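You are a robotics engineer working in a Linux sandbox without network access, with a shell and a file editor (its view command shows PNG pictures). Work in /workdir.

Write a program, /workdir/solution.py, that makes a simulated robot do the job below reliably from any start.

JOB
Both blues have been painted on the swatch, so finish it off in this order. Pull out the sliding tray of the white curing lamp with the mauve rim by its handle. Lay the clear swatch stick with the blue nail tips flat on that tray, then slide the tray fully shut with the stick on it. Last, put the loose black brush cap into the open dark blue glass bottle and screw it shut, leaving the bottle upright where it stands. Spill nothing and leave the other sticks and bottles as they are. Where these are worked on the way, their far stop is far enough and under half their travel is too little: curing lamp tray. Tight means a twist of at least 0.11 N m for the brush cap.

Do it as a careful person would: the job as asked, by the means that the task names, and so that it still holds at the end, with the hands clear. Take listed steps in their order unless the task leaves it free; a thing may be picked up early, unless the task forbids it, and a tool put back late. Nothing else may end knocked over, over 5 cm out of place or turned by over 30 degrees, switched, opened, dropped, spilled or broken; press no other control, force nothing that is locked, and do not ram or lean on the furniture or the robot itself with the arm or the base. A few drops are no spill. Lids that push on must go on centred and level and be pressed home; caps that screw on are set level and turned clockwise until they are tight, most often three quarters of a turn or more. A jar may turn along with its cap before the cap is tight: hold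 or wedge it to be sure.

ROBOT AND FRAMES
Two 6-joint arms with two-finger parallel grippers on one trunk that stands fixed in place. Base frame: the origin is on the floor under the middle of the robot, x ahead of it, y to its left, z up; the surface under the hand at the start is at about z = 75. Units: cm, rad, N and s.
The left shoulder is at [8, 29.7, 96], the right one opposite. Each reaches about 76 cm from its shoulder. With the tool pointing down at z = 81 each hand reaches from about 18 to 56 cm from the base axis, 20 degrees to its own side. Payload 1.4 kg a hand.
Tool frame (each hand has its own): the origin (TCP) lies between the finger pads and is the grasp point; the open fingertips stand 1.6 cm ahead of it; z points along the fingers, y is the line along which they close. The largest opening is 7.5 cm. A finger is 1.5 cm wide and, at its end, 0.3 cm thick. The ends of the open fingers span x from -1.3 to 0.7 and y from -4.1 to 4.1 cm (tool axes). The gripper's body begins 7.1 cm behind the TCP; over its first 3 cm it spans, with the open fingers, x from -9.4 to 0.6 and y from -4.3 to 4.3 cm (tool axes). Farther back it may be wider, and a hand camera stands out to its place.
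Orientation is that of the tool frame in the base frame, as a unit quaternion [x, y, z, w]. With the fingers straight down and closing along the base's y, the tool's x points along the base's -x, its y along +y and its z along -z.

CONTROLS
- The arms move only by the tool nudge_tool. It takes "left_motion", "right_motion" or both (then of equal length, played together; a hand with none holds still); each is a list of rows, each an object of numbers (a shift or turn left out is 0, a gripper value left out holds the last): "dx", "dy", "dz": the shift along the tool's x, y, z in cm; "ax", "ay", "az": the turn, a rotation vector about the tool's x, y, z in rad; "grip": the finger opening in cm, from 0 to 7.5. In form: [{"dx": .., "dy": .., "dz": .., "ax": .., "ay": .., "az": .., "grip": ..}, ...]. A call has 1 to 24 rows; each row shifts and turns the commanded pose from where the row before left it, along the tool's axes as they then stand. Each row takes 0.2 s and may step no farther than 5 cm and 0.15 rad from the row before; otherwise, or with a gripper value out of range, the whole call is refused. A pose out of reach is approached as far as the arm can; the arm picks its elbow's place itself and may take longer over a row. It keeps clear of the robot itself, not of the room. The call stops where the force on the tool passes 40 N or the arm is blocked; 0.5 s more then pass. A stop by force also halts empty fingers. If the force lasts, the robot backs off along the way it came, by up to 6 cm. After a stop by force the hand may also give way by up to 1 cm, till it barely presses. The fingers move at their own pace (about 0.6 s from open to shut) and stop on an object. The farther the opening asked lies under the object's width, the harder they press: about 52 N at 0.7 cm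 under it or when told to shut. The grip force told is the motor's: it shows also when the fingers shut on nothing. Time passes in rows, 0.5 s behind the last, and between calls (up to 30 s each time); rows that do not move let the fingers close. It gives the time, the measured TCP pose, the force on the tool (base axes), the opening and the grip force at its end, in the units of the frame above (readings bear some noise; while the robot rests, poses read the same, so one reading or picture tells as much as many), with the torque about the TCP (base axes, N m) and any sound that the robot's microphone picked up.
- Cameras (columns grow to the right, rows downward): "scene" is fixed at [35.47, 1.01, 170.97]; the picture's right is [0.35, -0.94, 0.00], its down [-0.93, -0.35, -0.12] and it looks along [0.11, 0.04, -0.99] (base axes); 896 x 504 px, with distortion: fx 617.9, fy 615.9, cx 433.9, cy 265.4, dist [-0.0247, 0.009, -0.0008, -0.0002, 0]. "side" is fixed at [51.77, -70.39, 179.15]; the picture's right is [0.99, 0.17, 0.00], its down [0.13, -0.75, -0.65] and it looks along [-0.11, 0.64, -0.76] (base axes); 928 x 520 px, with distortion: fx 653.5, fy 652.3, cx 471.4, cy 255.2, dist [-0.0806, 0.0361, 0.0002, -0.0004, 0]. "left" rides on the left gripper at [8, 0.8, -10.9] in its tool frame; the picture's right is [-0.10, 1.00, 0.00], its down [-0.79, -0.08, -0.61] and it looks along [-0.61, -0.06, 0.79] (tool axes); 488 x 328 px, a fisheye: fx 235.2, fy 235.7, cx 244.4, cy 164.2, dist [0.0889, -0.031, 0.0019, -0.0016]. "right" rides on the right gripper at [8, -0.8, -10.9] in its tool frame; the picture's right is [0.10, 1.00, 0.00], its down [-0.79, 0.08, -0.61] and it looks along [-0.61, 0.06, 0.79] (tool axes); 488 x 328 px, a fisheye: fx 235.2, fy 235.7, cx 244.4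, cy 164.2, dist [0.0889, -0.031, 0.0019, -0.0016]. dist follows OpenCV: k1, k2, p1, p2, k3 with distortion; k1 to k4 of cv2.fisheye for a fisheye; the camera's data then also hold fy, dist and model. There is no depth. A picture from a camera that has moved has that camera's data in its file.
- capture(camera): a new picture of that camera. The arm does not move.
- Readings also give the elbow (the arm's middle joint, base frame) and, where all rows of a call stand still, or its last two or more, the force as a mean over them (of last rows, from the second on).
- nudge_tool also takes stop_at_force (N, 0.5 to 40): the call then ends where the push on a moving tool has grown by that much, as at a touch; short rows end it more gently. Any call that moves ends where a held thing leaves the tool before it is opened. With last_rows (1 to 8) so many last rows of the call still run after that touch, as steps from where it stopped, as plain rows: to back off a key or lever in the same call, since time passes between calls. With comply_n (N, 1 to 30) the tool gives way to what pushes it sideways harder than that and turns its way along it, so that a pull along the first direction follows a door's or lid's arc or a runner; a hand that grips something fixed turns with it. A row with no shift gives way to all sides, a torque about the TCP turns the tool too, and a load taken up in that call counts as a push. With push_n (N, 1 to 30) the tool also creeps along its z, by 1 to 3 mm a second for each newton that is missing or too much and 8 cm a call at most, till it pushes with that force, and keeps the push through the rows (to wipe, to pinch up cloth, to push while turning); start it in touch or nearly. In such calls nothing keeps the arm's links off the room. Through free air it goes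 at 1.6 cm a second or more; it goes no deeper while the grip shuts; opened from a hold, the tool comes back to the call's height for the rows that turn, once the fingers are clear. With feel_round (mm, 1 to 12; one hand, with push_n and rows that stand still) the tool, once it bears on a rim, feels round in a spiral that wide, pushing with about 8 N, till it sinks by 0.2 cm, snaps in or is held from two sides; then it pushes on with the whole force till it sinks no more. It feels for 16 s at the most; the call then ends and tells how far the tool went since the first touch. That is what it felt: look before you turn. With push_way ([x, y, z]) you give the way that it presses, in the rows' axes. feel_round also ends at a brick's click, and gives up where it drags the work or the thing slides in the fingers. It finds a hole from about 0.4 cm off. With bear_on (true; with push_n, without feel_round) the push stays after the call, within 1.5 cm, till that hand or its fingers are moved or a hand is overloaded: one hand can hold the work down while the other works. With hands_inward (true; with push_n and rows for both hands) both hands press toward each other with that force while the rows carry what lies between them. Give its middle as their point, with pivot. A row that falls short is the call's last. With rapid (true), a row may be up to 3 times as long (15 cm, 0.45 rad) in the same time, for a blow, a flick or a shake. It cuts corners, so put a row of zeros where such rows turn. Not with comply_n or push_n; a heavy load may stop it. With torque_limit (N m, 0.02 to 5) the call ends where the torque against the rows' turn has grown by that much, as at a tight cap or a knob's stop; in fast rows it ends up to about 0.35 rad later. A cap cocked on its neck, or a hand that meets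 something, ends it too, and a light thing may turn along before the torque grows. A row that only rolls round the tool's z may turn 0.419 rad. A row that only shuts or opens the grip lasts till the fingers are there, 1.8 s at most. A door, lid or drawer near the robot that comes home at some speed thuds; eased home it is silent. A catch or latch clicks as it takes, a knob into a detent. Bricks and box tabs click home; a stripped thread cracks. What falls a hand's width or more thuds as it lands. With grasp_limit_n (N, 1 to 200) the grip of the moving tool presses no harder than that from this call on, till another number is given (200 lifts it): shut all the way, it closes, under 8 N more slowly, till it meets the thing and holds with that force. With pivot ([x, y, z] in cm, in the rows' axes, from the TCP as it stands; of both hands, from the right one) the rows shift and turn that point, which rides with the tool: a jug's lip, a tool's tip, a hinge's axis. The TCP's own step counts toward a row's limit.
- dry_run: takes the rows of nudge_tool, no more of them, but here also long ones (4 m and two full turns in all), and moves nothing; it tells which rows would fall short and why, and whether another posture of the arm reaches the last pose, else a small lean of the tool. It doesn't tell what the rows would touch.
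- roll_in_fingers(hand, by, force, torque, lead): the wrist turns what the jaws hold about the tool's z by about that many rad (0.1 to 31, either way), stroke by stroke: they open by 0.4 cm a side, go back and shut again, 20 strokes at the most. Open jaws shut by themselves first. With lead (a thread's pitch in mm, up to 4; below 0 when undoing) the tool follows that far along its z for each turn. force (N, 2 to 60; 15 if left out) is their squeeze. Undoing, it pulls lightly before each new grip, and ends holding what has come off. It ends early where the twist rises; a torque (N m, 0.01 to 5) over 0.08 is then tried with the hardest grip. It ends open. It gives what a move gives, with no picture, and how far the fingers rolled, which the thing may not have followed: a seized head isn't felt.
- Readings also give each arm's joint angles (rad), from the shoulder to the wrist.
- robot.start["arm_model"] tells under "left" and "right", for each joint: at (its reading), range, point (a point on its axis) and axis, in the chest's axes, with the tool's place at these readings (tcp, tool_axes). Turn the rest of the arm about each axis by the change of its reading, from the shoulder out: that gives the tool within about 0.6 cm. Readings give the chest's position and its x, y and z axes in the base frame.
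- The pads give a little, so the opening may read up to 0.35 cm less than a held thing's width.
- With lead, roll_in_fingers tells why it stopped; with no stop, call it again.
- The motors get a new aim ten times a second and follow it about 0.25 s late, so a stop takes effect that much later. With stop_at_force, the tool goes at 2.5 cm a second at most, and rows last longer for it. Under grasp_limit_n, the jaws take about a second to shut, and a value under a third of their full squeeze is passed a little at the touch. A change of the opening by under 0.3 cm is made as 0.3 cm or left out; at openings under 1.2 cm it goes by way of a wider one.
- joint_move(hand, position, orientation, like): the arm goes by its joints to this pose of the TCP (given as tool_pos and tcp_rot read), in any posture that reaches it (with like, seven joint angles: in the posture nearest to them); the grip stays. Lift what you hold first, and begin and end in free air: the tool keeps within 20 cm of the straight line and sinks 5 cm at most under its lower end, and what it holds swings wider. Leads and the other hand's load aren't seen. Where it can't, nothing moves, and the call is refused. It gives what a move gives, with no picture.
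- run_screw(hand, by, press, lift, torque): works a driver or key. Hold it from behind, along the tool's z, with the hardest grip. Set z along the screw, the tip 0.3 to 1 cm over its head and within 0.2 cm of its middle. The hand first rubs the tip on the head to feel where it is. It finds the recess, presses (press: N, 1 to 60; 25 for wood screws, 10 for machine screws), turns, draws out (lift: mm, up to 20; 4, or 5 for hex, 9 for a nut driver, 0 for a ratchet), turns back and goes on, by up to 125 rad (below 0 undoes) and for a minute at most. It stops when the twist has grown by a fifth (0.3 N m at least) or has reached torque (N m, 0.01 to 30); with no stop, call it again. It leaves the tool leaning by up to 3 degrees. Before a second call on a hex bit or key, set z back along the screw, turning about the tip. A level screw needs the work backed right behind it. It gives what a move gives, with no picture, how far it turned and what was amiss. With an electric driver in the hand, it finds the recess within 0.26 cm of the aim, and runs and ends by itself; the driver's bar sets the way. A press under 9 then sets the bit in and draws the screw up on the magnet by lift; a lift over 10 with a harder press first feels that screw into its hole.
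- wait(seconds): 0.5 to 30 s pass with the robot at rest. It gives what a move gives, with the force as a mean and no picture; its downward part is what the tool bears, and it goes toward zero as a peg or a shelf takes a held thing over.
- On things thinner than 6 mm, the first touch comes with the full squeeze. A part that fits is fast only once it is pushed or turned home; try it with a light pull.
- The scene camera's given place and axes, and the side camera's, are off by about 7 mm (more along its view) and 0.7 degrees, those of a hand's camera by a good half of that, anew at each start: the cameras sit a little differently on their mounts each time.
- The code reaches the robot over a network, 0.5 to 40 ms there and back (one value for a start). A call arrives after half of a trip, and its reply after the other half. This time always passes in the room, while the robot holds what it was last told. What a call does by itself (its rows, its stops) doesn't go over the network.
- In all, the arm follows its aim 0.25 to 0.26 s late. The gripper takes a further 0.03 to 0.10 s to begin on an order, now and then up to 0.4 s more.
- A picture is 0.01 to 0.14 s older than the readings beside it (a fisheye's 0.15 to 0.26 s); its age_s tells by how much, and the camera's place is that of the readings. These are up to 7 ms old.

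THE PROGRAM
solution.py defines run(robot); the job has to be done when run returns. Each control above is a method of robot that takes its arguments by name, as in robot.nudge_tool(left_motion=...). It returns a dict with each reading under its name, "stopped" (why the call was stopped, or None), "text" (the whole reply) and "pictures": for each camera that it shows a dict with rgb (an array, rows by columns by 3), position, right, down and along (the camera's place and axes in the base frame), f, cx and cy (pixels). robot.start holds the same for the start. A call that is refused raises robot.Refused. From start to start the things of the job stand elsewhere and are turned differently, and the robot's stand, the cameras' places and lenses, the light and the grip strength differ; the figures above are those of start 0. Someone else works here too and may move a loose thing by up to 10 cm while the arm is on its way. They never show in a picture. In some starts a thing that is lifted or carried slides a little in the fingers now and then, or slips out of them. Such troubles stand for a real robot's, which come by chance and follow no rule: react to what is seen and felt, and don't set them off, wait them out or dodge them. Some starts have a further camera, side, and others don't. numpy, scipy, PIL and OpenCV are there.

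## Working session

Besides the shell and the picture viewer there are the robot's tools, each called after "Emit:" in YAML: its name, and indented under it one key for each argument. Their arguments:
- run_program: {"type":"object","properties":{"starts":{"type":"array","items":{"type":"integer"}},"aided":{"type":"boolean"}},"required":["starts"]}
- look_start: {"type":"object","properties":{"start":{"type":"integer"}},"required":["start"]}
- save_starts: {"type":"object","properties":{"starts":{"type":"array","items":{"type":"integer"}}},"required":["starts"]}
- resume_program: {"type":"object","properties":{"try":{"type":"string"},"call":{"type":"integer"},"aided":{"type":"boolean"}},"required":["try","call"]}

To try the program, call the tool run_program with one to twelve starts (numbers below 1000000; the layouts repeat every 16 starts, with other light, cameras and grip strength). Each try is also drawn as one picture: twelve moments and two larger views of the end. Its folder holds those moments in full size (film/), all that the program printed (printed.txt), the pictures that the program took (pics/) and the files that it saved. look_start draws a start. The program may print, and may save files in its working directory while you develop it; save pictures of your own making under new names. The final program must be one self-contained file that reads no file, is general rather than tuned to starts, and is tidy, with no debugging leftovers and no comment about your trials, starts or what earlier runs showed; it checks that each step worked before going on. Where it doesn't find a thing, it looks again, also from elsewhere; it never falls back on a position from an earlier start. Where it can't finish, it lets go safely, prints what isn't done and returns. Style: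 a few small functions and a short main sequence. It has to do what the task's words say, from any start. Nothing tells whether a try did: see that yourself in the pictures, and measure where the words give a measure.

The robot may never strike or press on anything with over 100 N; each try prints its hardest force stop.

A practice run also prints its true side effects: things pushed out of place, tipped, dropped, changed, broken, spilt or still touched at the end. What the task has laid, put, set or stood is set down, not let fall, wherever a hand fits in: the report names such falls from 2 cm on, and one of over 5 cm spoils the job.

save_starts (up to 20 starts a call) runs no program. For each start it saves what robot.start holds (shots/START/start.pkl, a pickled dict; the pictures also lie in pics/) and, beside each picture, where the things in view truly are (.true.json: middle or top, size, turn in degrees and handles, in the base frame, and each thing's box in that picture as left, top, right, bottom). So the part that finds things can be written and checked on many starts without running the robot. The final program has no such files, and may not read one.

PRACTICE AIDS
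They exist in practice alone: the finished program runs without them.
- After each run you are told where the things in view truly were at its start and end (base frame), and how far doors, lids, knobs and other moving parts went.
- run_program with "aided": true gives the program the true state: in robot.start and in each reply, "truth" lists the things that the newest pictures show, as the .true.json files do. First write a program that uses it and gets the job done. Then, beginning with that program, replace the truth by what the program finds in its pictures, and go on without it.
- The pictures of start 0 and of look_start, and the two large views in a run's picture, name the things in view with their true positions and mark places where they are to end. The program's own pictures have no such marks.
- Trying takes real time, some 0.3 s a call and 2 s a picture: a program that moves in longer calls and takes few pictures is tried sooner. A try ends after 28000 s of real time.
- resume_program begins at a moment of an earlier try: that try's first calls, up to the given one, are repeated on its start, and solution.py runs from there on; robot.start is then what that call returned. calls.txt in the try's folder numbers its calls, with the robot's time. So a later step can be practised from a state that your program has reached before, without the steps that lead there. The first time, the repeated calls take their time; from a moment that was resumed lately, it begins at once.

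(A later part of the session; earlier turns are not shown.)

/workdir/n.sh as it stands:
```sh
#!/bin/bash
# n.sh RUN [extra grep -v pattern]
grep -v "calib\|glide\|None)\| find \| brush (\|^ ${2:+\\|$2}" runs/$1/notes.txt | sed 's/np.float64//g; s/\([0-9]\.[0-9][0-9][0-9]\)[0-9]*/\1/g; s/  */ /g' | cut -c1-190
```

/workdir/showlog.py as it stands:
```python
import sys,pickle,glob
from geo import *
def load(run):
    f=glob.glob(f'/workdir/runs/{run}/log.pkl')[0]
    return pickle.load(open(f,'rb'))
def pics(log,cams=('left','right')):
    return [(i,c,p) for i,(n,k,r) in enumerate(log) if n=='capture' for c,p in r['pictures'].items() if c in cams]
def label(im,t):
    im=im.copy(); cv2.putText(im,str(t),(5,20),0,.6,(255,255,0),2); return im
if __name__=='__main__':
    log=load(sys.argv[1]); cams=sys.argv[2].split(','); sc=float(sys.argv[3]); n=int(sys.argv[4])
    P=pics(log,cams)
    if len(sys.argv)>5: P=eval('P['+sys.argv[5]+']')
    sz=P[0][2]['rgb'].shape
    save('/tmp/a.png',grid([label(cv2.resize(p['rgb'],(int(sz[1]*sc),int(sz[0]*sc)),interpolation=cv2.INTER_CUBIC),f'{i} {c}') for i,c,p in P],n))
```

Emit:
run_program:
  starts: [102,104,109,112,113,114,111,106]
  aided: true

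```text
start 102: the program ran to its end; ended at 769 s after 647 calls; force stops 0; side effects: none; picture: runs/037_start102/film.png
truly, at the start (base frame, cm): curing lamp tray middle [70.7, 14.5, 76.2], slid to 0.0 (shut 0.0, open 12.5); blue swatch stick middle [35.9, 24.7, 75.2], turned 13.0 degrees; curing lamp bed top [72.0, 14.5, 76.2], turned -90.0 degrees; blue polish bottle middle [39.3, -1.8, 77.6], turned -28.0 degrees; brush cap middle [41.7, -10.2, 75.9], turned -90.0 degrees; yellow swatch stick middle [59.5, -2.4, 75.3], turned 179.0 degrees; brush cap middle [57.8, -22.4, 76.0], turned -47.0 degrees; practice tip stick middle [51.3, 40.3, 75.2], turned -90.0 degrees; green swatch stick middle [58.1, -26.3, 75.3], turned -177.0 degrees; thirty second button middle [67.5, 18.1, 84.3], slid to -0.0 (shut 0.0, open 0.2); sixty second button middle [67.5, 14.5, 84.3], slid to -0.0 (shut 0.0, open 0.2); practice tip stick middle [54.4, 40.2, 75.2], turned -92.0 degrees; ninety-nine second button middle [67.5, 10.9, 84.3], slid to -0.0 (shut 0.0, open 0.2)
truly, at the end (base frame, cm): curing lamp tray middle [70.2, 15.1, 76.2], slid to -0.0 (shut 0.0, open 12.5); blue swatch stick middle [72.8, 12.9, 76.4], turned -49.0 degrees; blue polish bottle middle [39.4, -1.5, 77.6], turned -39.0 degrees; practice tip stick middle [51.3, 40.3, 75.2], turned -90.0 degrees; practice tip stick middle [54.4, 40.2, 75.2], turned -92.0 degrees; purple swatch stick middle [57.6, -43.5, 75.3], turned -178.0 degrees; practice tip stick middle [57.5, 39.0, 75.2], turned -89.0 degrees; pink swatch stick middle [57.8, -37.2, 75.3], turned -179.0 degrees; orange swatch stick middle [58.2, -40.3, 75.3], turned 178.0 degrees; lint-free wipe middle [55.6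, -51.6, 75.0], its own corners [[52.2, -48.7, 75.0], [52.8, -54.9, 75.0], [59.0, -54.5, 75.0], [58.4, -48.3, 75.0]], 100% lying open; lint-free wipe middle [53.9, -59.1, 75.0], its own corners [[51.1, -55.6, 75.0], [50.5, -61.8, 75.1], [56.7, -62.6, 75.0], [57.3, -56.4, 75.1]], 100% lying open; brush cap middle [57.8, -22.4, 76.0], turned -47.0 degrees; green swatch stick middle [58.1, -26.3, 75.3], turned -177.0 degrees; dryer fan middle [67.6, 37.5, 83.2], turned to -0.0 degrees (shut 0.0, open 360.0); cleanser dispenser lid middle [68.2, -52.5, 85.0], turned to 0.0 degrees (shut 0.0, open 125.0)
truly, parts that move: curing lamp tray slides from 0 (shut) to 125 (open) mm: 0 at the start, 0 to 119.9 on the way, -0 at the end; thirty second button slides from 0 (shut) to 2 (open) mm: -0 at the start, -0 to -0 on the way, -0 at the end; sixty second button slides from 0 (shut) to 2 (open) mm: -0 at the start, -0 to -0 on the way, -0 at the end; ninety-nine second button slides from 0 (shut) to 2 (open) mm: -0 at the start, -0 to -0 on the way, -0 at the end; dryer fan turns from 0 (shut) to 360 (open) degrees: -0 at the start, -0 to -0 on the way, -0 at the end; dryer switch turns from -12 (shut) to 12 (open) degrees: -12 at the start, -12 to -12 on the way, -12 at the end; cleanser dispenser lid turns from 0 (shut) to 125 (open) degrees: 0 at the start, 0 to 0 on the way, 0 at the end
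Done.

start 104: the program ran to its end; ended at 829 s after 669 calls; force stops 0; side effects: none; picture: runs/037_start104/film.png
truly, at the start (base frame, cm): curing lamp tray middle [65.7, 9.5, 76.2], slid to 0.0 (shut 0.0, open 12.5); blue swatch stick middle [25.8, 4.0, 75.2], turned -41.0 degrees; blue polish bottle middle [32.8, -10.2, 77.6], turned -151.0 degrees; brush cap middle [36.7, -15.2, 75.9], turned -90.0 degrees; yellow swatch stick middle [54.5, -7.4, 75.3], turned 179.0 degrees; brush cap middle [52.8, -27.4, 76.0], turned -47.0 degrees; green swatch stick middle [53.1, -31.3, 75.3], turned -177.0 degrees; practice tip stick middle [46.3, 35.3, 75.2], turned -90.0 degrees; ninety-nine second button middle [62.5, 5.9, 84.3], slid to -0.0 (shut 0.0, open 0.2); practice tip stick middle [49.4, 35.2, 75.2], turned -92.0 degrees; blue gel bottle middle [60.4, -28.9, 77.7], turned -4.0 degrees; sixty second button middle [62.5, 9.5, 84.3], slid to -0.0 (shut 0.0, open 0.2); flowered work mat middle [60.8, -28.0, 75.1], turned -90.0 degrees; spray bottle middle [56.6, 72.0, 100.5], turned -160.0 degrees; brush cap middle [67.5, -22.4, 79.3], turned -102.0 degrees; practice tip stick middle [52.5, 34.0, 75.2], turned -89.0 degrees
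truly, at the end (base frame, cm): curing lamp tray middle [65.5, 9.5, 76.2], slid to 0.0 (shut 0.0, open 12.5); blue swatch stick middle [66.2, 9.5, 76.4], turned -50.0 degrees; curing lamp bed top [66.8, 9.5, 76.2], turned -91.0 degrees; blue polish bottle middle [33.0, -10.1, 77.6], turned -161.0 degrees; practice tip stick middle [46.3, 35.3, 75.2], turned -90.0 degrees; practice tip stick middle [49.4, 35.2, 75.2], turned -92.0 degrees; pink swatch stick middle [52.8, -42.2, 75.3], turned -179.0 degrees; orange swatch stick middle [53.2, -45.3, 75.3], turned 178.0 degrees; purple swatch stick middle [52.6, -48.5, 75.3], turned -178.0 degrees; practice tip stick middle [52.5, 34.0, 75.2], turned -89.0 degrees; brush cap middle [52.8, -27.4, 76.0], turned -47.0 degrees; green swatch stick middle [53.1, -31.3, 75.3], turned -177.0 degrees; lint-free wipe middle [50.6, -56.6, 75.0], its own corners [[47.2, -53.7, 75.0], [47.8, -59.8, 75.0], [54.0, -59.5, 75.0], [53.4, -53.3, 75.0]], 100% lying open; brush cap middle [33.0, -10.1, 79.2], turned -25.0 degrees; lint-free wipe middle [48.9, -64.1, 75.0], its own corners [[46.1, -60.6, 75.0], [45.5, -66.8, 75.1], [51.7, -67.6, 75.0], [52.3, -61.4, 75.1]], 100% lying open; dryer fan middle [62.6, 32.5, 83.2], turned to -0.0 degrees (shut 0.0, open 360.0)
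truly, parts that move: curing lamp tray slides from 0 (shut) to 125 (open) mm: 0 at the start, 0 to 119.7 on the way, 0 at the end; ninety-nine second button slides from 0 (shut) to 2 (open) mm: -0 at the start, -0 to -0 on the way, -0 at the end; sixty second button slides from 0 (shut) to 2 (open) mm: -0 at the start, -0 to -0 on the way, -0 at the end; dryer fan turns from 0 (shut) to 360 (open) degrees: -0 at the start, -0 to -0 on the way, -0 at the end; thirty second button slides from 0 (shut) to 2 (open) mm: -0 at the start, -0 to -0 on the way, -0 at the end; dryer switch turns from -12 (shut) to 12 (open) degrees: -12 at the start, -12 to -12 on the way, -12 at the end
Done.

start 109: the program ran to its end; ended at 781 s after 632 calls; force stops 0; side effects: none; picture: runs/037_start109/film.png
truly, at the start (base frame, cm): curing lamp tray middle [70.7, 9.5, 76.2], slid to 0.0 (shut 0.0, open 12.5); blue swatch stick middle [44.6, 18.4, 75.2], turned 121.0 degrees; curing lamp bed top [72.0, 9.5, 76.2], turned -90.0 degrees; blue polish bottle middle [37.5, -18.3, 77.6], turned 55.0 degrees; brush cap middle [41.7, -15.2, 75.9], turned -90.0 degrees; yellow swatch stick middle [59.5, -7.4, 75.3], turned 179.0 degrees; brush cap middle [57.8, -27.4, 76.0], turned -47.0 degrees; practice tip stick middle [51.3, 35.3, 75.2], turned -90.0 degrees; green swatch stick middle [58.1, -31.3, 75.3], turned -177.0 degrees; practice tip stick middle [54.4, 35.2, 75.2], turned -92.0 degrees; thirty second button middle [67.5, 13.1, 84.3], slid to -0.0 (shut 0.0, open 0.2); sixty second button middle [67.5, 9.5, 84.3], slid to -0.0 (shut 0.0, open 0.2); ninety-nine second button middle [67.5, 5.9, 84.3], slid to -0.0 (shut 0.0, open 0.2); practice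 tip stick middle [57.5, 34.0, 75.2], turned -89.0 degrees; blue gel bottle middle [65.4, -28.9, 77.7], turned -4.0 degrees; flowered work mat middle [65.8, -28.0, 75.1], turned -90.0 degrees
truly, at the end (base frame, cm): curing lamp tray middle [70.7, 9.4, 76.2], slid to 0.0 (shut 0.0, open 12.5); blue swatch stick middle [71.3, 9.7, 76.4], turned 130.0 degrees; curing lamp bed top [71.9, 9.4, 76.2], turned -90.0 degrees; blue polish bottle middle [37.7, -18.3, 77.6], turned 57.0 degrees; brush cap middle [37.7, -18.3, 79.2], turned 3.0 degrees; practice tip stick middle [51.3, 35.3, 75.2], turned -90.0 degrees; practice tip stick middle [54.4, 35.2, 75.2], turned -92.0 degrees; pink swatch stick middle [57.8, -42.2, 75.3], turned -179.0 degrees; purple swatch stick middle [57.6, -48.5, 75.3], turned -178.0 degrees; orange swatch stick middle [58.2, -45.3, 75.3], turned 178.0 degrees; brush cap middle [57.8, -27.4, 76.0], turned -47.0 degrees; practice tip stick middle [57.5, 34.0, 75.2], turned -89.0 degrees; green swatch stick middle [58.1, -31.3, 75.3], turned -177.0 degrees; lint-free wipe middle [55.6, -56.6, 75.0], its own corners [[52.2, -53.7, 75.0], [52.8, -59.9, 75.0], [59.0, -59.5, 75.0], [58.4, -53.3, 75.0]], 100% lying open; lint-free wipe middle [53.9, -64.1, 75.0], its own corners [[51.1, -60.6, 75.0], [50.5, -66.8, 75.1], [56.7, -67.6, 75.0], [57.3, -61.4, 75.1]], 100% lying open; dryer fan middle [67.6, 32.5, 83.2], turned to -0.0 degrees (shut 0.0, open 360.0)
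truly, parts that move: curing lamp tray slides from 0 (shut) to 125 (open) mm: 0 at the start, 0 to 123.7 on the way, 0 at the end; thirty second button slides from 0 (shut) to 2 (open) mm: -0 at the start, -0 to -0 on the way, -0 at the end; sixty second button slides from 0 (shut) to 2 (open) mm: -0 at the start, -0 to -0 on the way, -0 at the end; ninety-nine second button slides from 0 (shut) to 2 (open) mm: -0 at the start, -0 to -0 on the way, -0 at the end; dryer fan turns from 0 (shut) to 360 (open) degrees: -0 at the start, -0 to -0 on the way, -0 at the end; dryer switch turns from -12 (shut) to 12 (open) degrees: -12 at the start, -12 to -12 on the way, -12 at the end
Done.

start 112: the program ran to its end; ended at 783 s after 623 calls; force stops 0; side effects: none; picture: runs/037_start112/film.png
truly, at the start (base frame, cm): curing lamp tray middle [70.7, 14.5, 76.2], slid to 0.0 (shut 0.0, open 12.5); blue swatch stick middle [45.8, 19.4, 75.2], turned -151.0 degrees; curing lamp bed top [72.0, 14.5, 76.2], turned -90.0 degrees; blue polish bottle middle [46.3, 1.4, 77.6], turned -166.0 degrees; brush cap middle [41.7, -10.2, 75.9], turned -90.0 degrees; yellow swatch stick middle [59.5, -2.4, 75.3], turned 179.0 degrees; brush cap middle [57.8, -22.4, 76.0], turned -47.0 degrees; practice tip stick middle [51.3, 40.3, 75.2], turned -90.0 degrees; thirty second button middle [67.5, 18.1, 84.3], slid to -0.0 (shut 0.0, open 0.2); sixty second button middle [67.5, 14.5, 84.3], slid to -0.0 (shut 0.0, open 0.2); ninety-nine second button middle [67.5, 10.9, 84.3], slid to -0.0 (shut 0.0, open 0.2); practice tip stick middle [54.4, 40.2, 75.2], turned -92.0 degrees; green swatch stick middle [58.1, -26.3, 75.3], turned -177.0 degrees;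 practice tip stick middle [57.5, 39.0, 75.2], turned -89.0 degrees
truly, at the end (base frame, cm): curing lamp tray middle [70.8, 14.4, 76.2], slid to -0.0 (shut 0.0, open 12.5); blue swatch stick middle [71.3, 14.7, 76.4], turned 130.0 degrees; blue polish bottle middle [46.7, 1.7, 77.6], turned -172.0 degrees; practice tip stick middle [51.3, 40.3, 75.2], turned -90.0 degrees; practice tip stick middle [54.4, 40.2, 75.2], turned -92.0 degrees; purple swatch stick middle [57.6, -43.5, 75.3], turned -178.0 degrees; pink swatch stick middle [57.8, -37.2, 75.3], turned -179.0 degrees; orange swatch stick middle [58.2, -40.3, 75.3], turned 178.0 degrees; lint-free wipe middle [55.6, -51.6, 75.0], its own corners [[52.2, -48.7, 75.0], [52.8, -54.9, 75.0], [59.0, -54.5, 75.0], [58.4, -48.3, 75.0]], 100% lying open; practice tip stick middle [57.5, 39.0, 75.2], turned -89.0 degrees; lint-free wipe middle [53.9, -59.1, 75.0], its own corners [[51.1, -55.6, 75.0], [50.5, -61.8, 75.1], [56.7, -62.6, 75.0], [57.3, -56.4, 75.1]], 100% lying open; brush cap middle [57.8, -22.4, 76.0], turned -47.0 degrees; green swatch stick middle [58.1, -26.3, 75.3], turned -177.0 degrees; dryer fan middle [67.6, 37.5, 83.2], turned to -0.0 degrees (shut 0.0, open 360.0)
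truly, parts that move: curing lamp tray slides from 0 (shut) to 125 (open) mm: 0 at the start, 0 to 125 on the way, -0 at the end; thirty second button slides from 0 (shut) to 2 (open) mm: -0 at the start, -0 to -0 on the way, -0 at the end; sixty second button slides from 0 (shut) to 2 (open) mm: -0 at the start, -0 to -0 on the way, -0 at the end; ninety-nine second button slides from 0 (shut) to 2 (open) mm: -0 at the start, -0 to -0 on the way, -0 at the end; dryer fan turns from 0 (shut) to 360 (open) degrees: -0 at the start, -0 to -0 on the way, -0 at the end; dryer switch turns from -12 (shut) to 12 (open) degrees: -12 at the start, -12 to -12 on the way, -12 at the end
Done.

start 113: the program ran to its end; ended at 795 s after 615 calls; force stops 0; side effects: none; picture: runs/037_start113/film.png
truly, at the start (base frame, cm): curing lamp tray middle [70.7, 4.5, 76.2], slid to 0.0 (shut 0.0, open 12.5); blue swatch stick middle [30.8, 6.5, 75.2], turned -102.0 degrees; curing lamp bed top [72.0, 4.5, 76.2], turned -90.0 degrees; blue polish bottle middle [32.0, -10.4, 77.6], turned -91.0 degrees; brush cap middle [41.7, -20.2, 75.9], turned -90.0 degrees; yellow swatch stick middle [59.5, -12.4, 75.3], turned 179.0 degrees; brush cap middle [57.8, -32.4, 76.0], turned -47.0 degrees; green swatch stick middle [58.1, -36.3, 75.3], turned -177.0 degrees; practice tip stick middle [51.3, 30.3, 75.2], turned -90.0 degrees; practice tip stick middle [54.4, 30.2, 75.2], turned -92.0 degrees; ninety-nine second button middle [67.5, 0.9, 84.3], slid to -0.0 (shut 0.0, open 0.2); thirty second button middle [67.5, 8.1, 84.3], slid to -0.0 (shut 0.0, open 0.2); sixty second button middle [67.5, 4.5, 84.3], slid to -0.0 (shut 0.0, open 0.2); blue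 gel bottle middle [65.4, -33.9, 77.7], turned -4.0 degrees; practice tip stick middle [57.5, 29.0, 75.2], turned -89.0 degrees; flowered work mat middle [65.8, -33.0, 75.1], turned -90.0 degrees
truly, at the end (base frame, cm): curing lamp tray middle [70.9, 4.4, 76.2], slid to 0.0 (shut 0.0, open 12.5); blue swatch stick middle [71.6, 4.4, 76.4], turned -49.0 degrees; curing lamp bed top [72.2, 4.4, 76.2], turned -91.0 degrees; blue polish bottle middle [32.3, -10.3, 77.6], turned -89.0 degrees; practice tip stick middle [51.3, 30.3, 75.2], turned -90.0 degrees; brush cap middle [32.3, -10.3, 79.2], turned -12.0 degrees; brush cap middle [57.8, -32.4, 76.0], turned -47.0 degrees; pink swatch stick middle [57.8, -47.2, 75.3], turned -179.0 degrees; practice tip stick middle [54.4, 30.2, 75.2], turned -92.0 degrees; green swatch stick middle [58.1, -36.3, 75.3], turned -177.0 degrees; orange swatch stick middle [58.1, -50.3, 75.3], turned 178.0 degrees; purple swatch stick middle [57.5, -53.5, 75.3], turned -178.0 degrees; practice tip stick middle [57.5, 29.0, 75.2], turned -89.0 degrees; lint-free wipe middle [55.6, -61.6, 75.0], its own corners [[52.2, -58.7, 75.0], [52.8, -64.9, 75.0], [59.0, -64.5, 75.0], [58.4, -58.3, 75.0]], 100% lying open; spray bottle middle [61.6, 67.0, 100.5], turned -160.0 degrees; brush cap middle [68.1, -39.6, 79.3], turned -117.0 degrees
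truly, parts that move: curing lamp tray slides from 0 (shut) to 125 (open) mm: 0 at the start, 0 to 120.2 on the way, 0 at the end; ninety-nine second button slides from 0 (shut) to 2 (open) mm: -0 at the start, -0 to -0 on the way, -0 at the end; thirty second button slides from 0 (shut) to 2 (open) mm: -0 at the start, -0 to -0 on the way, -0 at the end; sixty second button slides from 0 (shut) to 2 (open) mm: -0 at the start, -0 to -0 on the way, -0 at the end; dryer fan turns from 0 (shut) to 360 (open) degrees: -0 at the start, -0 to -0 on the way, -0 at the end; dryer switch turns from -12 (shut) to 12 (open) degrees: -12 at the start, -12 to -12 on the way, -12 at the end
Done.

start 114: the program ran to its end; ended at 838 s after 685 calls; force stops 0; side effects: none; picture: runs/037_start114/film.png
truly, at the start (base frame, cm): curing lamp tray middle [70.7, 9.5, 76.2], slid to 0.0 (shut 0.0, open 12.5); blue swatch stick middle [32.1, 6.1, 75.2], turned -165.0 degrees; blue polish bottle middle [43.3, -6.2, 77.6], turned 44.0 degrees; brush cap middle [41.7, -15.2, 75.9], turned -90.0 degrees; practice tip stick middle [51.3, 35.3, 75.2], turned -90.0 degrees; yellow swatch stick middle [59.5, -7.4, 75.3], turned 179.0 degrees; practice tip stick middle [54.4, 35.2, 75.2], turned -92.0 degrees; brush cap middle [57.8, -27.4, 76.0], turned -47.0 degrees; green swatch stick middle [58.1, -31.3, 75.3], turned -177.0 degrees; practice tip stick middle [57.5, 34.0, 75.2], turned -89.0 degrees; ninety-nine second button middle [67.5, 5.9, 84.3], slid to -0.0 (shut 0.0, open 0.2); spray bottle middle [61.6, 72.0, 100.5], turned -160.0 degrees; sixty second button middle [67.5, 9.5, 84.3], slid to -0.0 (shut 0.0, open 0.2); blue gel bottle middle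 [65.4, -28.9, 77.7], turned -4.0 degrees
truly, at the end (base frame, cm): curing lamp tray middle [70.4, 9.7, 76.2], slid to 0.01 (shut 0.0, open 12.5); blue swatch stick middle [71.2, 9.9, 76.4], turned 129.0 degrees; blue polish bottle middle [43.3, -6.1, 77.6], turned 35.0 degrees; practice tip stick middle [51.3, 35.3, 75.2], turned -90.0 degrees; practice tip stick middle [54.4, 35.2, 75.2], turned -92.0 degrees; pink swatch stick middle [57.8, -42.2, 75.3], turned -179.0 degrees; orange swatch stick middle [58.2, -45.3, 75.3], turned 178.0 degrees; purple swatch stick middle [57.6, -48.5, 75.3], turned -178.0 degrees; brush cap middle [57.8, -27.4, 76.0], turned -47.0 degrees; practice tip stick middle [57.5, 34.0, 75.2], turned -89.0 degrees; green swatch stick middle [58.1, -31.3, 75.3], turned -177.0 degrees; lint-free wipe middle [55.6, -56.6, 75.0], its own corners [[52.2, -53.7, 75.0], [52.8, -59.9, 75.0], [59.0, -59.5, 75.0], [58.4, -53.3, 75.0]], 100% lying open; brush cap middle [43.3, -6.1, 79.2], turned -8.0 degrees; lint-free wipe middle [53.9, -64.1, 75.0], its own corners [[51.1, -60.6, 75.0], [50.5, -66.8, 75.1], [56.7, -67.6, 75.0], [57.3, -61.4, 75.1]], 100% lying open; dryer fan middle [67.6, 32.5, 83.2], turned to -0.0 degrees (shut 0.0, open 360.0); spray bottle middle [61.6, 72.0, 100.5], turned -160.0 degrees
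truly, parts that move: curing lamp tray slides from 0 (shut) to 125 (open) mm: 0 at the start, 0 to 117.4 on the way, 0.1 at the end; ninety-nine second button slides from 0 (shut) to 2 (open) mm: -0 at the start, -0 to -0 on the way, -0 at the end; sixty second button slides from 0 (shut) to 2 (open) mm: -0 at the start, -0 to -0 on the way, -0 at the end; dryer fan turns from 0 (shut) to 360 (open) degrees: -0 at the start, -0 to -0 on the way, -0 at the end; thirty second button slides from 0 (shut) to 2 (open) mm: -0 at the start, -0 to -0 on the way, -0 at the end; dryer switch turns from -12 (shut) to 12 (open) degrees: -12 at the start, -12 to -12 on the way, -12 at the end
Done.

start 111: the program ran to its end; ended at 1185 s after 890 calls; force stops 0; side effects: none; picture: runs/037_start111/film.png
truly, at the start (base frame, cm): curing lamp tray middle [65.7, 9.5, 76.2], slid to 0.0 (shut 0.0, open 12.5); blue swatch stick middle [39.5, 5.4, 75.2], turned 152.0 degrees; curing lamp bed top [67.0, 9.5, 76.2], turned -90.0 degrees; blue polish bottle middle [42.4, -20.7, 77.6], turned -96.0 degrees; brush cap middle [36.7, -15.2, 75.9], turned -90.0 degrees; yellow swatch stick middle [54.5, -7.4, 75.3], turned 179.0 degrees; brush cap middle [52.8, -27.4, 76.0], turned -47.0 degrees; practice tip stick middle [46.3, 35.3, 75.2], turned -90.0 degrees; thirty second button middle [62.5, 13.1, 84.3], slid to -0.0 (shut 0.0, open 0.2); green swatch stick middle [53.1, -31.3, 75.3], turned -177.0 degrees; sixty second button middle [62.5, 9.5, 84.3], slid to -0.0 (shut 0.0, open 0.2); ninety-nine second button middle [62.5, 5.9, 84.3], slid to -0.0 (shut 0.0, open 0.2); practice tip stick middle [49.4, 35.2, 75.2], turned -92.0 degrees; practice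 tip stick middle [52.5, 34.0, 75.2], turned -89.0 degrees; blue gel bottle middle [60.4, -28.9, 77.7], turned -4.0 degrees; flowered work mat middle [60.8, -28.0, 75.1], turned -90.0 degrees
truly, at the end (base frame, cm): curing lamp tray middle [65.4, 9.9, 76.2], slid to -0.0 (shut 0.0, open 12.5); blue swatch stick middle [66.4, 9.9, 76.4], turned 131.0 degrees; blue polish bottle middle [43.0, -20.3, 77.6], turned -111.0 degrees; practice tip stick middle [46.3, 35.3, 75.2], turned -90.0 degrees; brush cap middle [43.0, -20.3, 79.2], turned -26.0 degrees; practice tip stick middle [49.4, 35.2, 75.2], turned -92.0 degrees; pink swatch stick middle [52.8, -42.2, 75.3], turned -179.0 degrees; orange swatch stick middle [53.2, -45.3, 75.3], turned 178.0 degrees; purple swatch stick middle [52.6, -48.5, 75.3], turned -178.0 degrees; practice tip stick middle [52.5, 34.0, 75.2], turned -89.0 degrees; green swatch stick middle [53.1, -31.3, 75.3], turned -177.0 degrees; lint-free wipe middle [50.6, -56.6, 75.0], its own corners [[47.2, -53.7, 75.0], [47.8, -59.9, 75.0], [54.0, -59.5, 75.0], [53.4, -53.3, 75.0]], 100% lying open; brush cap middle [54.4, -26.5, 76.0], turned -49.0 degrees; dryer fan middle [62.6, 32.5, 83.2], turned to -0.0 degrees (shut 0.0, open 360.0); lint-free wipe middle [48.9, -64.1, 75.0], its own corners [[46.1, -60.6, 75.0], [45.5, -66.8, 75.1], [51.7, -67.6, 75.0], [52.3, -61.4, 75.1]], 100% lying open; brush cap middle [63.1, -34.6, 79.3], turned -117.0 degrees
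truly, parts that move: curing lamp tray slides from 0 (shut) to 125 (open) mm: 0 at the start, 0 to 112.3 on the way, -0 at the end; thirty second button slides from 0 (shut) to 2 (open) mm: -0 at the start, -0 to -0 on the way, -0 at the end; sixty second button slides from 0 (shut) to 2 (open) mm: -0 at the start, -0 to -0 on the way, -0 at the end; ninety-nine second button slides from 0 (shut) to 2 (open) mm: -0 at the start, -0 to -0 on the way, -0 at the end; dryer fan turns from 0 (shut) to 360 (open) degrees: -0 at the start, -0 to -0 on the way, -0 at the end; dryer switch turns from -12 (shut) to 12 (open) degrees: -12 at the start, -12 to -12 on the way, -12 at the end
Done.

start 106: the program ran to its end; ended at 966 s after 748 calls; force stops 0; side effects: none; picture: runs/037_start106/film.png
truly, at the start (base frame, cm): curing lamp tray middle [70.7, 4.5, 76.2], slid to 0.0 (shut 0.0, open 12.5); blue swatch stick middle [47.0, 8.5, 75.2], turned -5.0 degrees; curing lamp bed top [72.0, 4.5, 76.2], turned -90.0 degrees; blue polish bottle middle [38.9, -9.5, 77.6], turned -126.0 degrees; brush cap middle [41.7, -20.2, 75.9], turned -90.0 degrees; practice tip stick middle [51.3, 30.3, 75.2], turned -90.0 degrees; practice tip stick middle [54.4, 30.2, 75.2], turned -92.0 degrees; thirty second button middle [67.5, 8.1, 84.3], slid to -0.0 (shut 0.0, open 0.2); sixty second button middle [67.5, 4.5, 84.3], slid to -0.0 (shut 0.0, open 0.2); practice tip stick middle [57.5, 29.0, 75.2], turned -89.0 degrees; ninety-nine second button middle [67.5, 0.9, 84.3], slid to -0.0 (shut 0.0, open 0.2); yellow swatch stick middle [59.5, -12.4, 75.3], turned 179.0 degrees; brush cap middle [57.8, -32.4, 76.0], turned -47.0 degrees; dryer fan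 middle [67.6, 27.5, 83.2], turned to -0.0 degrees (shut 0.0, open 360.0); green swatch stick middle [58.1, -36.3, 75.3], turned -177.0 degrees; nail dryer middle [68.0, 27.5, 79.9], turned -90.0 degrees
truly, at the end (base frame, cm): curing lamp tray middle [70.9, 4.4, 76.2], slid to 0.0 (shut 0.0, open 12.5); blue swatch stick middle [72.2, 4.2, 76.4], turned -49.0 degrees; curing lamp bed top [72.1, 4.4, 76.2], turned -90.0 degrees; blue polish bottle middle [39.1, -9.0, 77.6], turned -124.0 degrees; practice tip stick middle [51.3, 30.3, 75.2], turned -90.0 degrees; practice tip stick middle [54.4, 30.2, 75.2], turned -92.0 degrees; brush cap middle [57.8, -32.4, 76.0], turned -47.0 degrees; pink swatch stick middle [57.8, -47.2, 75.3], turned -179.0 degrees; green swatch stick middle [58.1, -36.3, 75.3], turned -177.0 degrees; brush cap middle [39.1, -9.0, 79.2], turned 1.0 degrees; orange swatch stick middle [58.1, -50.3, 75.3], turned 178.0 degrees; purple swatch stick middle [57.5, -53.5, 75.3], turned -178.0 degrees; practice tip stick middle [57.5, 29.0, 75.2], turned -89.0 degrees; spray bottle middle [61.6, 67.0, 100.5], turned -160.0 degrees; lint-free wipe middle [55.6, -61.6, 75.0], its own corners [[52.2, -58.7, 75.0], [52.8, -64.9, 75.0], [59.0, -64.5, 75.0], [58.4, -58.3, 75.0]], 100% lying open; brush cap middle [68.1, -39.6, 79.3], turned -117.0 degrees
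truly, parts that move: curing lamp tray slides from 0 (shut) to 125 (open) mm: 0 at the start, 0 to 120.3 on the way, 0 at the end; thirty second button slides from 0 (shut) to 2 (open) mm: -0 at the start, -0 to -0 on the way, -0 at the end; sixty second button slides from 0 (shut) to 2 (open) mm: -0 at the start, -0 to -0 on the way, -0 at the end; ninety-nine second button slides from 0 (shut) to 2 (open) mm: -0 at the start, -0 to -0 on the way, -0 at the end; dryer fan turns from 0 (shut) to 360 (open) degrees: -0 at the start, -0 to -0 on the way, -0 at the end; dryer switch turns from -12 (shut) to 12 (open) degrees: -12 at the start, -12 to -12 on the way, -12 at the end
Done.
```

```bash
cd /workdir
./s.sh 037 | cut -c1-600; grep -c "slow fingers" runs/037*/notes.txt
```

```text
037_start102 L6 |0 |48 p-0.21 STOP102:stopped in row 1 (left hand): the arm was blocked; the tray 8.0 lamp 57.4 F6.7/2.7 p7.78 tray 12.0 lamp 56.9 F5.8/3.2 p11.73 |196 took1.00 took1.00 bed0.87 |262 p11.60 317 thud tray -0.0 lamp 61.3 F-9.5/5.2 p-0.25 |351 took1.76 m m d0.6 d0.7 d4.9 |451 0.03 0.03 0.04 0.05 0.05 0.06 0.05 0.07 0.21 0.26 end cap [39.4, -1.5, 79.2] 82.7 0 -10.0 bottle [39.4, -1.5, 77.6] 0 -39.0
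037_start104 L8 |0 |48 p-0.17 tray 11.9 lamp 56.6 F6.6/3.5 p11.73 |131 took0.99 took0.99 bed0.87 |240 p11.73 298 thud tray -0.0 lamp 56.6 F-8.4/4.7 p-0.09 |317 took1.78 took1.75 m m d0.7 d0.7 d0.7 m d4.5 |468 0.02 0.04 0.07 0.06 0.06 0.05 0.06 0.05 0.11 0.22 0.21 end cap [33.0, -10.1, 79.2] 82.7 0 -25.0 bottle [33.0, -10.1, 77.6] 0 -161.0
037_start106 L10 |0 |48 took0.89 took0.96 p-0.13 tray 12.0 lamp 61.6 F7.3/3.4 p11.78 |193 took1.00 STOP215:left tool bed0.28 took1.15 bed0.87 |251 p11.78 tray -0.0 lamp 61.9 F-10.1/4.9 p-0.13 |328 took1.74 m m d0.6 d0.7 d0.6 m d0.6 d0.8 d0.7 m d0.8 d0.7 d0.7 m d0.7 d4.7 |553 0.04 0.05 0.05 0.07 0.08 0.05 0.05 0.07 0.23 0.23 end cap [39.1, -9.0, 79.2] 82.7 0 1.0 bottle [39.1, -9.0, 77.6] 0 -124.0
037_start109 L13 |0 |48 took1.01 p-0.25 tray 12.3 lamp 61.7 F6.6/3.5 p12.06 |165 took0.99 bed0.84 |199 p12.14 256 thud tray -0.0 lamp 61.7 F-7.7/4.7 p-0.25 |276 took1.79 took1.77 m m d4.8 |435 0.07 0.08 0.08 0.07 0.07 0.09 0.09 0.10 0.20 0.30 0.35 end cap [37.7, -18.3, 79.2] 82.7 0 3.0 bottle [37.7, -18.3, 77.6] 0 57.0
037_start111 L15 |0 |48 took0.98 p-0.17 tray 11.2 lamp 55.8 F8.0/3.4 p10.97 |165 took1.01 STOP187:left tool bed0.03 took0.98 bed0.80 |224 p10.80 tray -0.0 lamp 56.5 F-9.6/5.0 p-0.25 |300 took1.78 took1.75 m m d2.8 d0.6 d0.7 m m m m m m d0.5 d0.4 d2.7 m d0.8 d0.8 d4.2 m d0.8 d4.4 |690 0.08 0.07 0.09 0.09 0.09 0.10 0.10 0.10 0.15 0.23 0.26 end cap [43.0, -20.3, 79.2] 82.7 0 -26.0 bottle [43.0, -20.3, 77.6] 0 -111.0
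037_start112 L0 |0 |48 took0.99 p-0.21 tray 12.5 lamp 61.7 F6.1/3.3 p12.02 |165 took0.99 bed0.81 |199 p12.10 tray -0.0 lamp 61.9 F-9.0/4.6 p-0.21 |276 took1.73 m m m m d2.4 d0.7 d4.8 |431 0.02 0.07 0.05 0.07 0.05 0.07 0.04 0.07 0.18 0.31 end cap [46.7, 1.7, 79.2] 82.7 0 -7.0 bottle [46.7, 1.7, 77.6] 0 -172.0
037_start113 L1 |0 |48 p-0.09 tray 12.0 lamp 61.6 F7.3/3.3 p11.82 |132 took1.02 bed0.89 |166 p11.82 223 thud tray -0.0 lamp 62.0 F-10.2/4.8 p-0.13 |243 took1.77 m m d0.6 d0.5 d4.7 |416 0.02 0.05 0.06 0.04 0.05 0.06 0.05 0.05 0.05 0.21 0.23 end cap [32.3, -10.3, 79.2] 82.7 0 -12.0 bottle [32.3, -10.3, 77.6] 0 -89.0
037_start114 L2 |0 |48 p-0.04 STOP99:stopped in row 1 (left hand): the arm was blocked; the tray 8.6 lamp 58.2 F6.6/2.7 p8.66 tray 11.7 lamp 58.1 F5.8/2.5 p11.52 |198 took1.01 STOP225:left tool took0.88 took1.44 bed0.00 took1.26 bed0.83 |322 p11.35 377 thud tray -0.0 lamp 61.4 F-10.1/5.0 p-0.29 |408 took1.75 m m d4.8 |491 0.03 0.02 0.05 0.06 0.07 0.05 0.04 0.05 0.22 0.21 end cap [43.3, -6.1, 79.2] 82.7 0 -8.0 bottle [43.3, -6.1, 77.6] 0 35.0
runs/037_start102/notes.txt:0
runs/037_start104/notes.txt:0
runs/037_start106/notes.txt:0
runs/037_start109/notes.txt:0
runs/037_start111/notes.txt:0
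runs/037_start112/notes.txt:0
runs/037_start113/notes.txt:0
runs/037_start114/notes.txt:1
```

```bash
cd /workdir && cat > dev/track.py <<'E'
"""track.py RUN name [xmin]: calls at which a thing's true place changes"""
import sys; sys.path.insert(0,'/workdir')
from showlog import *
log=load(sys.argv[1]); last=None; lo,hi=(float(sys.argv[3]),float(sys.argv[4])) if len(sys.argv)>3 else (0,99)
for i,(n,k,r) in enumerate(log):
    for t in r.get('truth',[]):
        if t['name']==sys.argv[2] and lo<t['centre'][0]<hi:
            now=np.r_[t['centre'],t['yaw']/10,t['tilt']/10]
            if last is None or abs(now-last).max()>.25: print(i,n,[x for x in k][:1],t['centre'],t['yaw'],t['tilt'],r.get('left_tool_pos'),r.get('right_tool_pos')); last=now
E
python3 dev/track.py 037_start111 "brush cap" 51 56; for s in 102 106 111 114; do echo $s; python3 dev/track.py 037_start$s "blue swatch stick" | awk '{ if ($0 ~ /76\.4\]/) c++; if (c<3) print }' | cut -c1-105; done; ./n.sh 037_start114 | awk '$1>=198 && $1<=322' | grep -v "bear\|lower"
```

```text
0 start [] [52.8, -27.4, 76.0] -47.0 91 [29.69, 15.04, 101.2] [30.99, -12.44, 98.43]
881 nudge_tool ['right_motion'] [54.4, -26.5, 76.0] -49.0 91 [28.51, 41.11, 100.21] [42.65, -20.72, 78.46]
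102
0 start [] [35.9, 24.7, 75.2] 13.0 0 [28.06, 17.87, 102.4] [26.79, -4.66, 95.95]
222 nudge_tool ['left_motion'] [35.7, 25.0, 75.2] 12.0 0 [35.16, 24.71, 76.68] [27.53, -41.68, 101.04]
223 nudge_tool ['left_motion'] [36.3, 28.6, 75.2] -73.0 0 [36.07, 29.4, 76.62] [27.53, -41.68, 101.04]
250 nudge_tool ['left_motion'] [36.9, 28.8, 78.4] -72.0 1 [36.6, 29.8, 79.89] [27.52, -41.69, 101.05]
251 nudge_tool ['left_motion'] [54.2, 14.6, 78.2] -49.0 0 [53.59, 15.11, 79.63] [27.51, -41.7, 101.05]
252 nudge_tool ['left_motion'] [54.2, 14.8, 77.9] -49.0 0 [53.55, 15.36, 79.37] [27.52, -41.69, 101.05]
253 nudge_tool ['left_motion'] [54.0, 15.0, 77.5] -48.0 1 [53.45, 15.6, 78.94] [27.51, -41.69, 101.05]
254 nudge_tool ['left_motion'] [54.0, 15.0, 76.9] -48.0 1 [53.4, 15.66, 78.4] [27.51, -41.69, 101.05]
255 nudge_tool ['left_motion'] [54.1, 15.0, 76.6] -48.0 1 [53.53, 15.6, 78.02] [27.51, -41.69, 101.06]
282 nudge_tool ['left_motion'] [56.4, 12.8, 76.4] -48.0 0 [44.53, 14.51, 77.04] [27.51, -41.69, 101.06]
297 nudge_tool ['left_motion'] [56.7, 12.8, 76.5] -48.0 0 [45.24, 14.51, 76.94] [66.0, 7.84, 85.3]
298 nudge_tool ['left_motion'] [57.2, 12.8, 76.5] -48.0 0 [45.73, 14.56, 76.97] [66.0, 7.84, 85.3]
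299 nudge_tool ['left_motion'] [58.2, 12.8, 76.5] -48.0 0 [46.77, 14.61, 76.98] [66.01, 7.85, 85.3]
300 nudge_tool ['left_motion'] [58.7, 12.8, 76.5] -48.0 0 [47.33, 14.62, 76.98] [66.01, 7.85, 85.3]
301 nudge_tool ['left_motion'] [59.7, 12.8, 76.5] -48.0 0 [48.26, 14.65, 76.99] [66.01, 7.85, 85.3]
302 nudge_tool ['left_motion'] [60.3, 12.8, 76.5] -48.0 0 [48.92, 14.65, 76.99] [66.02, 7.85, 85.3]
303 nudge_tool ['left_motion'] [61.2, 12.8, 76.5] -48.0 0 [49.81, 14.65, 76.99] [66.03, 7.92, 85.34]
304 nudge_tool ['left_motion'] [61.7, 12.8, 76.5] -48.0 0 [50.35, 14.67, 77.0] [66.04, 7.91, 85.31]
305 nudge_tool ['left_motion'] [62.5, 12.8, 76.5] -48.0 0 [51.08, 14.72, 76.98] [66.04, 7.91, 85.31]
306 nudge_tool ['left_motion'] [63.1, 12.9, 76.5] -48.0 0 [51.71, 14.72, 76.99] [66.05, 7.9, 85.31]
307 nudge_tool ['left_motion'] [63.8, 12.9, 76.5] -48.0 0 [52.38, 14.75, 77.0] [66.04, 7.91, 85.31]
308 nudge_tool ['left_motion'] [64.7, 12.9, 76.5] -48.0 0 [53.3, 14.77, 76.98] [66.05, 7.91, 85.31]
309 nudge_tool ['left_motion'] [65.3, 12.9, 76.5] -48.0 0 [53.92, 14.76, 77.0] [66.05, 7.91, 85.31]
310 nudge_tool ['left_motion'] [66.3, 12.9, 76.5] -48.0 0 [54.88, 14.78, 76.99] [66.05, 7.9, 85.31]
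311 nudge_tool ['left_motion'] [66.9, 12.9, 76.5] -48.0 0 [55.52, 14.78, 76.99] [66.05, 7.91, 85.31]
314 nudge_tool ['left_motion'] [67.3, 12.9, 76.5] -48.0 0 [55.88, 14.81, 77.0] [66.05, 7.91, 85.31]
315 nudge_tool ['left_motion'] [67.6, 12.9, 76.5] -48.0 0 [56.16, 14.82, 77.02] [66.05, 7.91, 85.31]
316 nudge_tool ['left_motion'] [67.9, 12.9, 76.5] -48.0 0 [56.53, 14.84, 77.01] [66.06, 7.91, 85.31]
317 nudge_tool ['left_motion'] [68.4, 12.9, 76.5] -48.0 0 [56.96, 14.81, 76.98] [66.06, 7.91, 85.31]
320 nudge_tool ['left_motion'] [69.0, 12.9, 76.5] -49.0 0 [57.71, 14.91, 77.06] [66.06, 7.91, 85.3]
322 nudge_tool ['left_motion'] [69.5, 12.9, 76.4] -49.0 0 [58.18, 14.88, 77.0] [66.06, 7.92, 85.3]
106
0 start [] [47.0, 8.5, 75.2] -5.0 0 [31.96, 9.32, 95.99] [29.75, -15.06, 102.41]
65 nudge_tool ['left_motion'] [48.0, 3.0, 75.2] -11.0 0 [46.32, 8.33, 79.28] [27.77, -42.44, 100.32]
66 nudge_tool ['left_motion'] [48.8, -1.3, 75.2] -10.0 0 [46.09, 8.27, 78.77] [27.77, -42.44, 100.32]
104 nudge_tool ['left_motion'] [36.5, 18.0, 75.2] -71.0 1 [36.25, 18.36, 76.82] [27.74, -42.43, 100.29]
214 nudge_tool ['left_motion'] [37.0, 18.1, 78.6] -70.0 1 [36.7, 18.72, 80.36] [27.78, -42.47, 100.24]
215 nudge_tool ['left_motion'] [57.8, 5.8, 76.4] -46.0 0 [58.77, 5.07, 80.91] [27.77, -42.45, 100.23]
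243 nudge_tool ['left_motion'] [59.2, 4.5, 76.5] -48.0 0 [55.64, 8.07, 78.18] [28.25, -42.45, 100.05]
245 nudge_tool ['left_motion'] [59.7, 4.3, 76.5] -48.0 1 [56.12, 7.89, 78.25] [28.25, -42.45, 100.05]
246 nudge_tool ['left_motion'] [60.0, 4.2, 76.5] -48.0 0 [56.42, 7.81, 78.28] [28.26, -42.45, 100.06]
287 nudge_tool ['left_motion'] [60.6, 4.2, 76.4] -48.0 1 [50.4, 4.1, 77.0] [65.98, -2.82, 86.06]
111
0 start [] [39.5, 5.4, 75.2] 152.0 0 [29.69, 15.04, 101.2] [30.99, -12.44, 98.43]
75 nudge_tool ['left_motion'] [35.9, 23.9, 75.3] 110.0 1 [35.75, 24.16, 76.59] [27.86, -41.67, 100.03]
77 nudge_tool ['left_motion'] [36.4, 23.7, 75.2] 110.0 1 [36.23, 24.02, 76.45] [27.87, -41.67, 100.03]
78 nudge_tool ['left_motion'] [37.1, 23.6, 75.2] 110.0 2 [36.79, 23.91, 76.42] [27.87, -41.67, 100.03]
186 nudge_tool ['left_motion'] [37.5, 23.8, 78.6] 110.0 1 [37.17, 24.59, 79.76] [27.39, -41.53, 100.22]
187 nudge_tool ['left_motion'] [51.3, 12.4, 76.6] 127.0 2 [52.06, 11.66, 79.7] [27.41, -41.51, 100.21]
215 nudge_tool ['left_motion'] [53.6, 10.1, 76.6] 132.0 2 [53.11, 10.5, 77.58] [28.33, -41.89, 99.77]
216 nudge_tool ['left_motion'] [54.0, 9.9, 76.8] 132.0 2 [53.5, 10.36, 77.78] [28.33, -41.89, 99.77]
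217 nudge_tool ['left_motion'] [54.3, 9.8, 76.7] 132.0 2 [53.76, 10.28, 77.61] [28.34, -41.89, 99.77]
220 nudge_tool ['left_motion'] [54.5, 9.7, 76.4] 132.0 0 [53.33, 10.42, 79.7] [28.36, -41.88, 99.8]
260 nudge_tool ['left_motion'] [55.1, 9.7, 76.4] 132.0 0 [45.54, 9.82, 76.8] [62.25, 2.58, 84.61]
114
0 start [] [32.1, 6.1, 75.2] -165.0 0 [25.92, 46.73, 95.82] [31.46, -11.14, 98.53]
224 nudge_tool ['left_motion'] [31.8, 6.5, 75.2] -164.0 0 [32.13, 7.42, 76.63] [27.51, -41.08, 101.04]
225 nudge_tool ['left_motion'] [34.3, 16.6, 75.2] 148.0 0 [34.73, 17.2, 76.85] [27.52, -41.06, 101.04]
246 nudge_tool ['left_motion'] [40.3, 20.1, 75.2] 148.0 0 [34.39, 17.39, 78.16] [28.18, -41.18, 100.11]
247 nudge_tool ['left_motion'] [41.5, 20.9, 75.2] 148.0 0 [34.5, 17.47, 78.09] [28.18, -41.18, 100.11]
256 nudge_tool ['left_motion'] [41.6, 21.0, 75.2] 144.0 0 [35.94, 24.05, 76.25] [28.17, -41.17, 100.1]
257 nudge_tool ['left_motion'] [42.3, 21.1, 75.2] 137.0 0 [36.19, 24.32, 76.27] [28.17, -41.18, 100.1]
309 nudge_tool ['left_motion'] [42.8, 21.1, 79.0] 137.0 1 [42.7, 21.64, 79.47] [28.14, -41.2, 100.09]
310 nudge_tool ['left_motion'] [56.0, 10.5, 78.8] 131.0 1 [56.02, 11.01, 79.38] [28.14, -41.2, 100.09]
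311 nudge_tool ['left_motion'] [55.6, 10.1, 78.0] 130.0 0 [55.66, 10.77, 78.62] [28.14, -41.2, 100.09]
312 nudge_tool ['left_motion'] [55.5, 10.3, 77.6] 130.0 1 [55.55, 10.86, 78.2] [28.14, -41.2, 100.09]
313 nudge_tool ['left_motion'] [55.5, 10.3, 77.1] 130.0 1 [55.56, 10.87, 77.73] [28.14, -41.2, 100.09]
314 nudge_tool ['left_motion'] [55.5, 10.3, 76.7] 130.0 1 [55.59, 10.87, 77.34] [28.14, -41.2, 100.09]
316 nudge_tool ['left_motion'] [56.0, 10.1, 76.5] 130.0 0 [56.08, 10.74, 77.01] [28.14, -41.2, 100.09]
358 nudge_tool ['left_motion'] [56.8, 10.1, 76.5] 130.0 0 [47.56, 10.69, 76.35] [66.6, 2.81, 84.9]
359 nudge_tool ['left_motion'] [57.7, 10.1, 76.5] 130.0 0 [48.47, 10.68, 76.35] [66.59, 2.77, 84.87]
360 nudge_tool ['left_motion'] [58.4, 10.1, 76.5] 130.0 0 [49.17, 10.65, 76.31] [66.59, 2.79, 84.9]
361 nudge_tool ['left_motion'] [59.1, 10.1, 76.5] 130.0 0 [49.9, 10.65, 76.32] [66.59, 2.79, 84.9]
362 nudge_tool ['left_motion'] [59.8, 10.1, 76.5] 130.0 0 [50.57, 10.61, 76.31] [66.59, 2.79, 84.9]
363 nudge_tool ['left_motion'] [60.5, 10.1, 76.5] 130.0 0 [51.24, 10.59, 76.34] [66.6, 2.79, 84.9]
364 nudge_tool ['left_motion'] [61.3, 10.0, 76.5] 130.0 0 [52.07, 10.56, 76.31] [66.59, 2.79, 84.9]
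365 nudge_tool ['left_motion'] [61.9, 10.0, 76.5] 130.0 0 [52.73, 10.54, 76.29] [66.6, 2.79, 84.9]
366 nudge_tool ['left_motion'] [62.6, 10.0, 76.5] 130.0 0 [53.39, 10.53, 76.31] [66.6, 2.79, 84.9]
367 nudge_tool ['left_motion'] [63.2, 10.0, 76.5] 130.0 0 [54.01, 10.52, 76.31] [66.6, 2.79, 84.9]
368 nudge_tool ['left_motion'] [64.1, 10.0, 76.5] 130.0 0 [54.86, 10.54, 76.28] [66.6, 2.79, 84.9]
369 nudge_tool ['left_motion'] [64.8, 10.0, 76.5] 130.0 0 [55.56, 10.5, 76.29] [66.6, 2.79, 84.9]
370 nudge_tool ['left_motion'] [65.6, 10.0, 76.5] 130.0 0 [56.39, 10.47, 76.28] [66.6, 2.79, 84.9]
371 nudge_tool ['left_motion'] [66.1, 10.0, 76.5] 130.0 0 [56.89, 10.45, 76.29] [66.6, 2.79, 84.9]
373 nudge_tool ['left_motion'] [66.4, 10.0, 76.5] 130.0 0 [57.17, 10.47, 76.28] [66.6, 2.79, 84.9]
374 nudge_tool ['left_motion'] [66.7, 10.0, 76.5] 130.0 0 [57.48, 10.43, 76.3] [66.6, 2.79, 84.9]
376 nudge_tool ['left_motion'] [67.4, 10.0, 76.5] 130.0 0 [58.21, 10.42, 76.3] [66.6, 2.79, 84.9]
377 nudge_tool ['left_motion'] [67.8, 10.0, 76.5] 130.0 0 [58.54, 10.41, 76.3] [66.6, 2.79, 84.9]
381 nudge_tool ['left_motion'] [68.6, 9.9, 76.4] 129.0 0 [59.47, 10.45, 76.28] [66.59, 2.79, 84.89]
383 nudge_tool ['left_motion'] [69.1, 9.9, 76.4] 129.0 0 [60.0, 10.46, 76.27] [66.6, 2.79, 84.89]
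198 sight tray's handle 0.782 [46.42 9.43 75. -0.5 ]
198 pulled 11.520
198 STEP lay the stick on the tray
213 approach swatch stick 0.877 [ 32.42 5.46 75. -165. ] [ 32.25 5.58 75. -165. ]
221 touch [ 0.02 0.01 -0.02] [ 2. -1.3 3.8]
222 took 1.01 9.5 [-0. 0.03 -0.01]
225 STOP nudge_tool stopped in row 11 (left hand): the held thing left the tool; the commanded pose is now the measured one
225 
244 approach swatch stick 0.870 [ 34.62 15.88 75. 147. ] [ 34.54 16.04 75. 147.5 ]
252 touch [ 0.08 -0.06 0.02] [-1.2 -1.2 5.7]
253 took 0.88 2.4 [ 0.09 -0.06 0.02]
271 approach swatch stick 0.847 [ 42.66 20.38 75. 136.5 ] [ 42.58 20.46 75. 136.5 ]
279 touch [ 0.06 -0.25 0. ] [1.6 0.8 4.1]
280 slow fingers 0.869 1.08
281 took 1.44 0.0 [ 0.05 -0.2 -0.02]
288 on bed 0.0 -2.947 9.652 -6.052 -6.052 -180.5
298 approach swatch stick 0.846 [ 42.62 20.3 75. 136.5 ] [ 42.5 20.42 75. 136.5 ]
306 touch [ 0.15 -0.02 -0.01] [1.8 0.1 3. ]
307 took 1.26 2.4 [ 0.03 -0.13 -0.04]
316 laid [56.08 9.52 76.23] [4.6 0.4 2.7]
322 on bed 0.834 5.456 13.639 -4.578 5.002 130.0
322 STEP shut the tray
```

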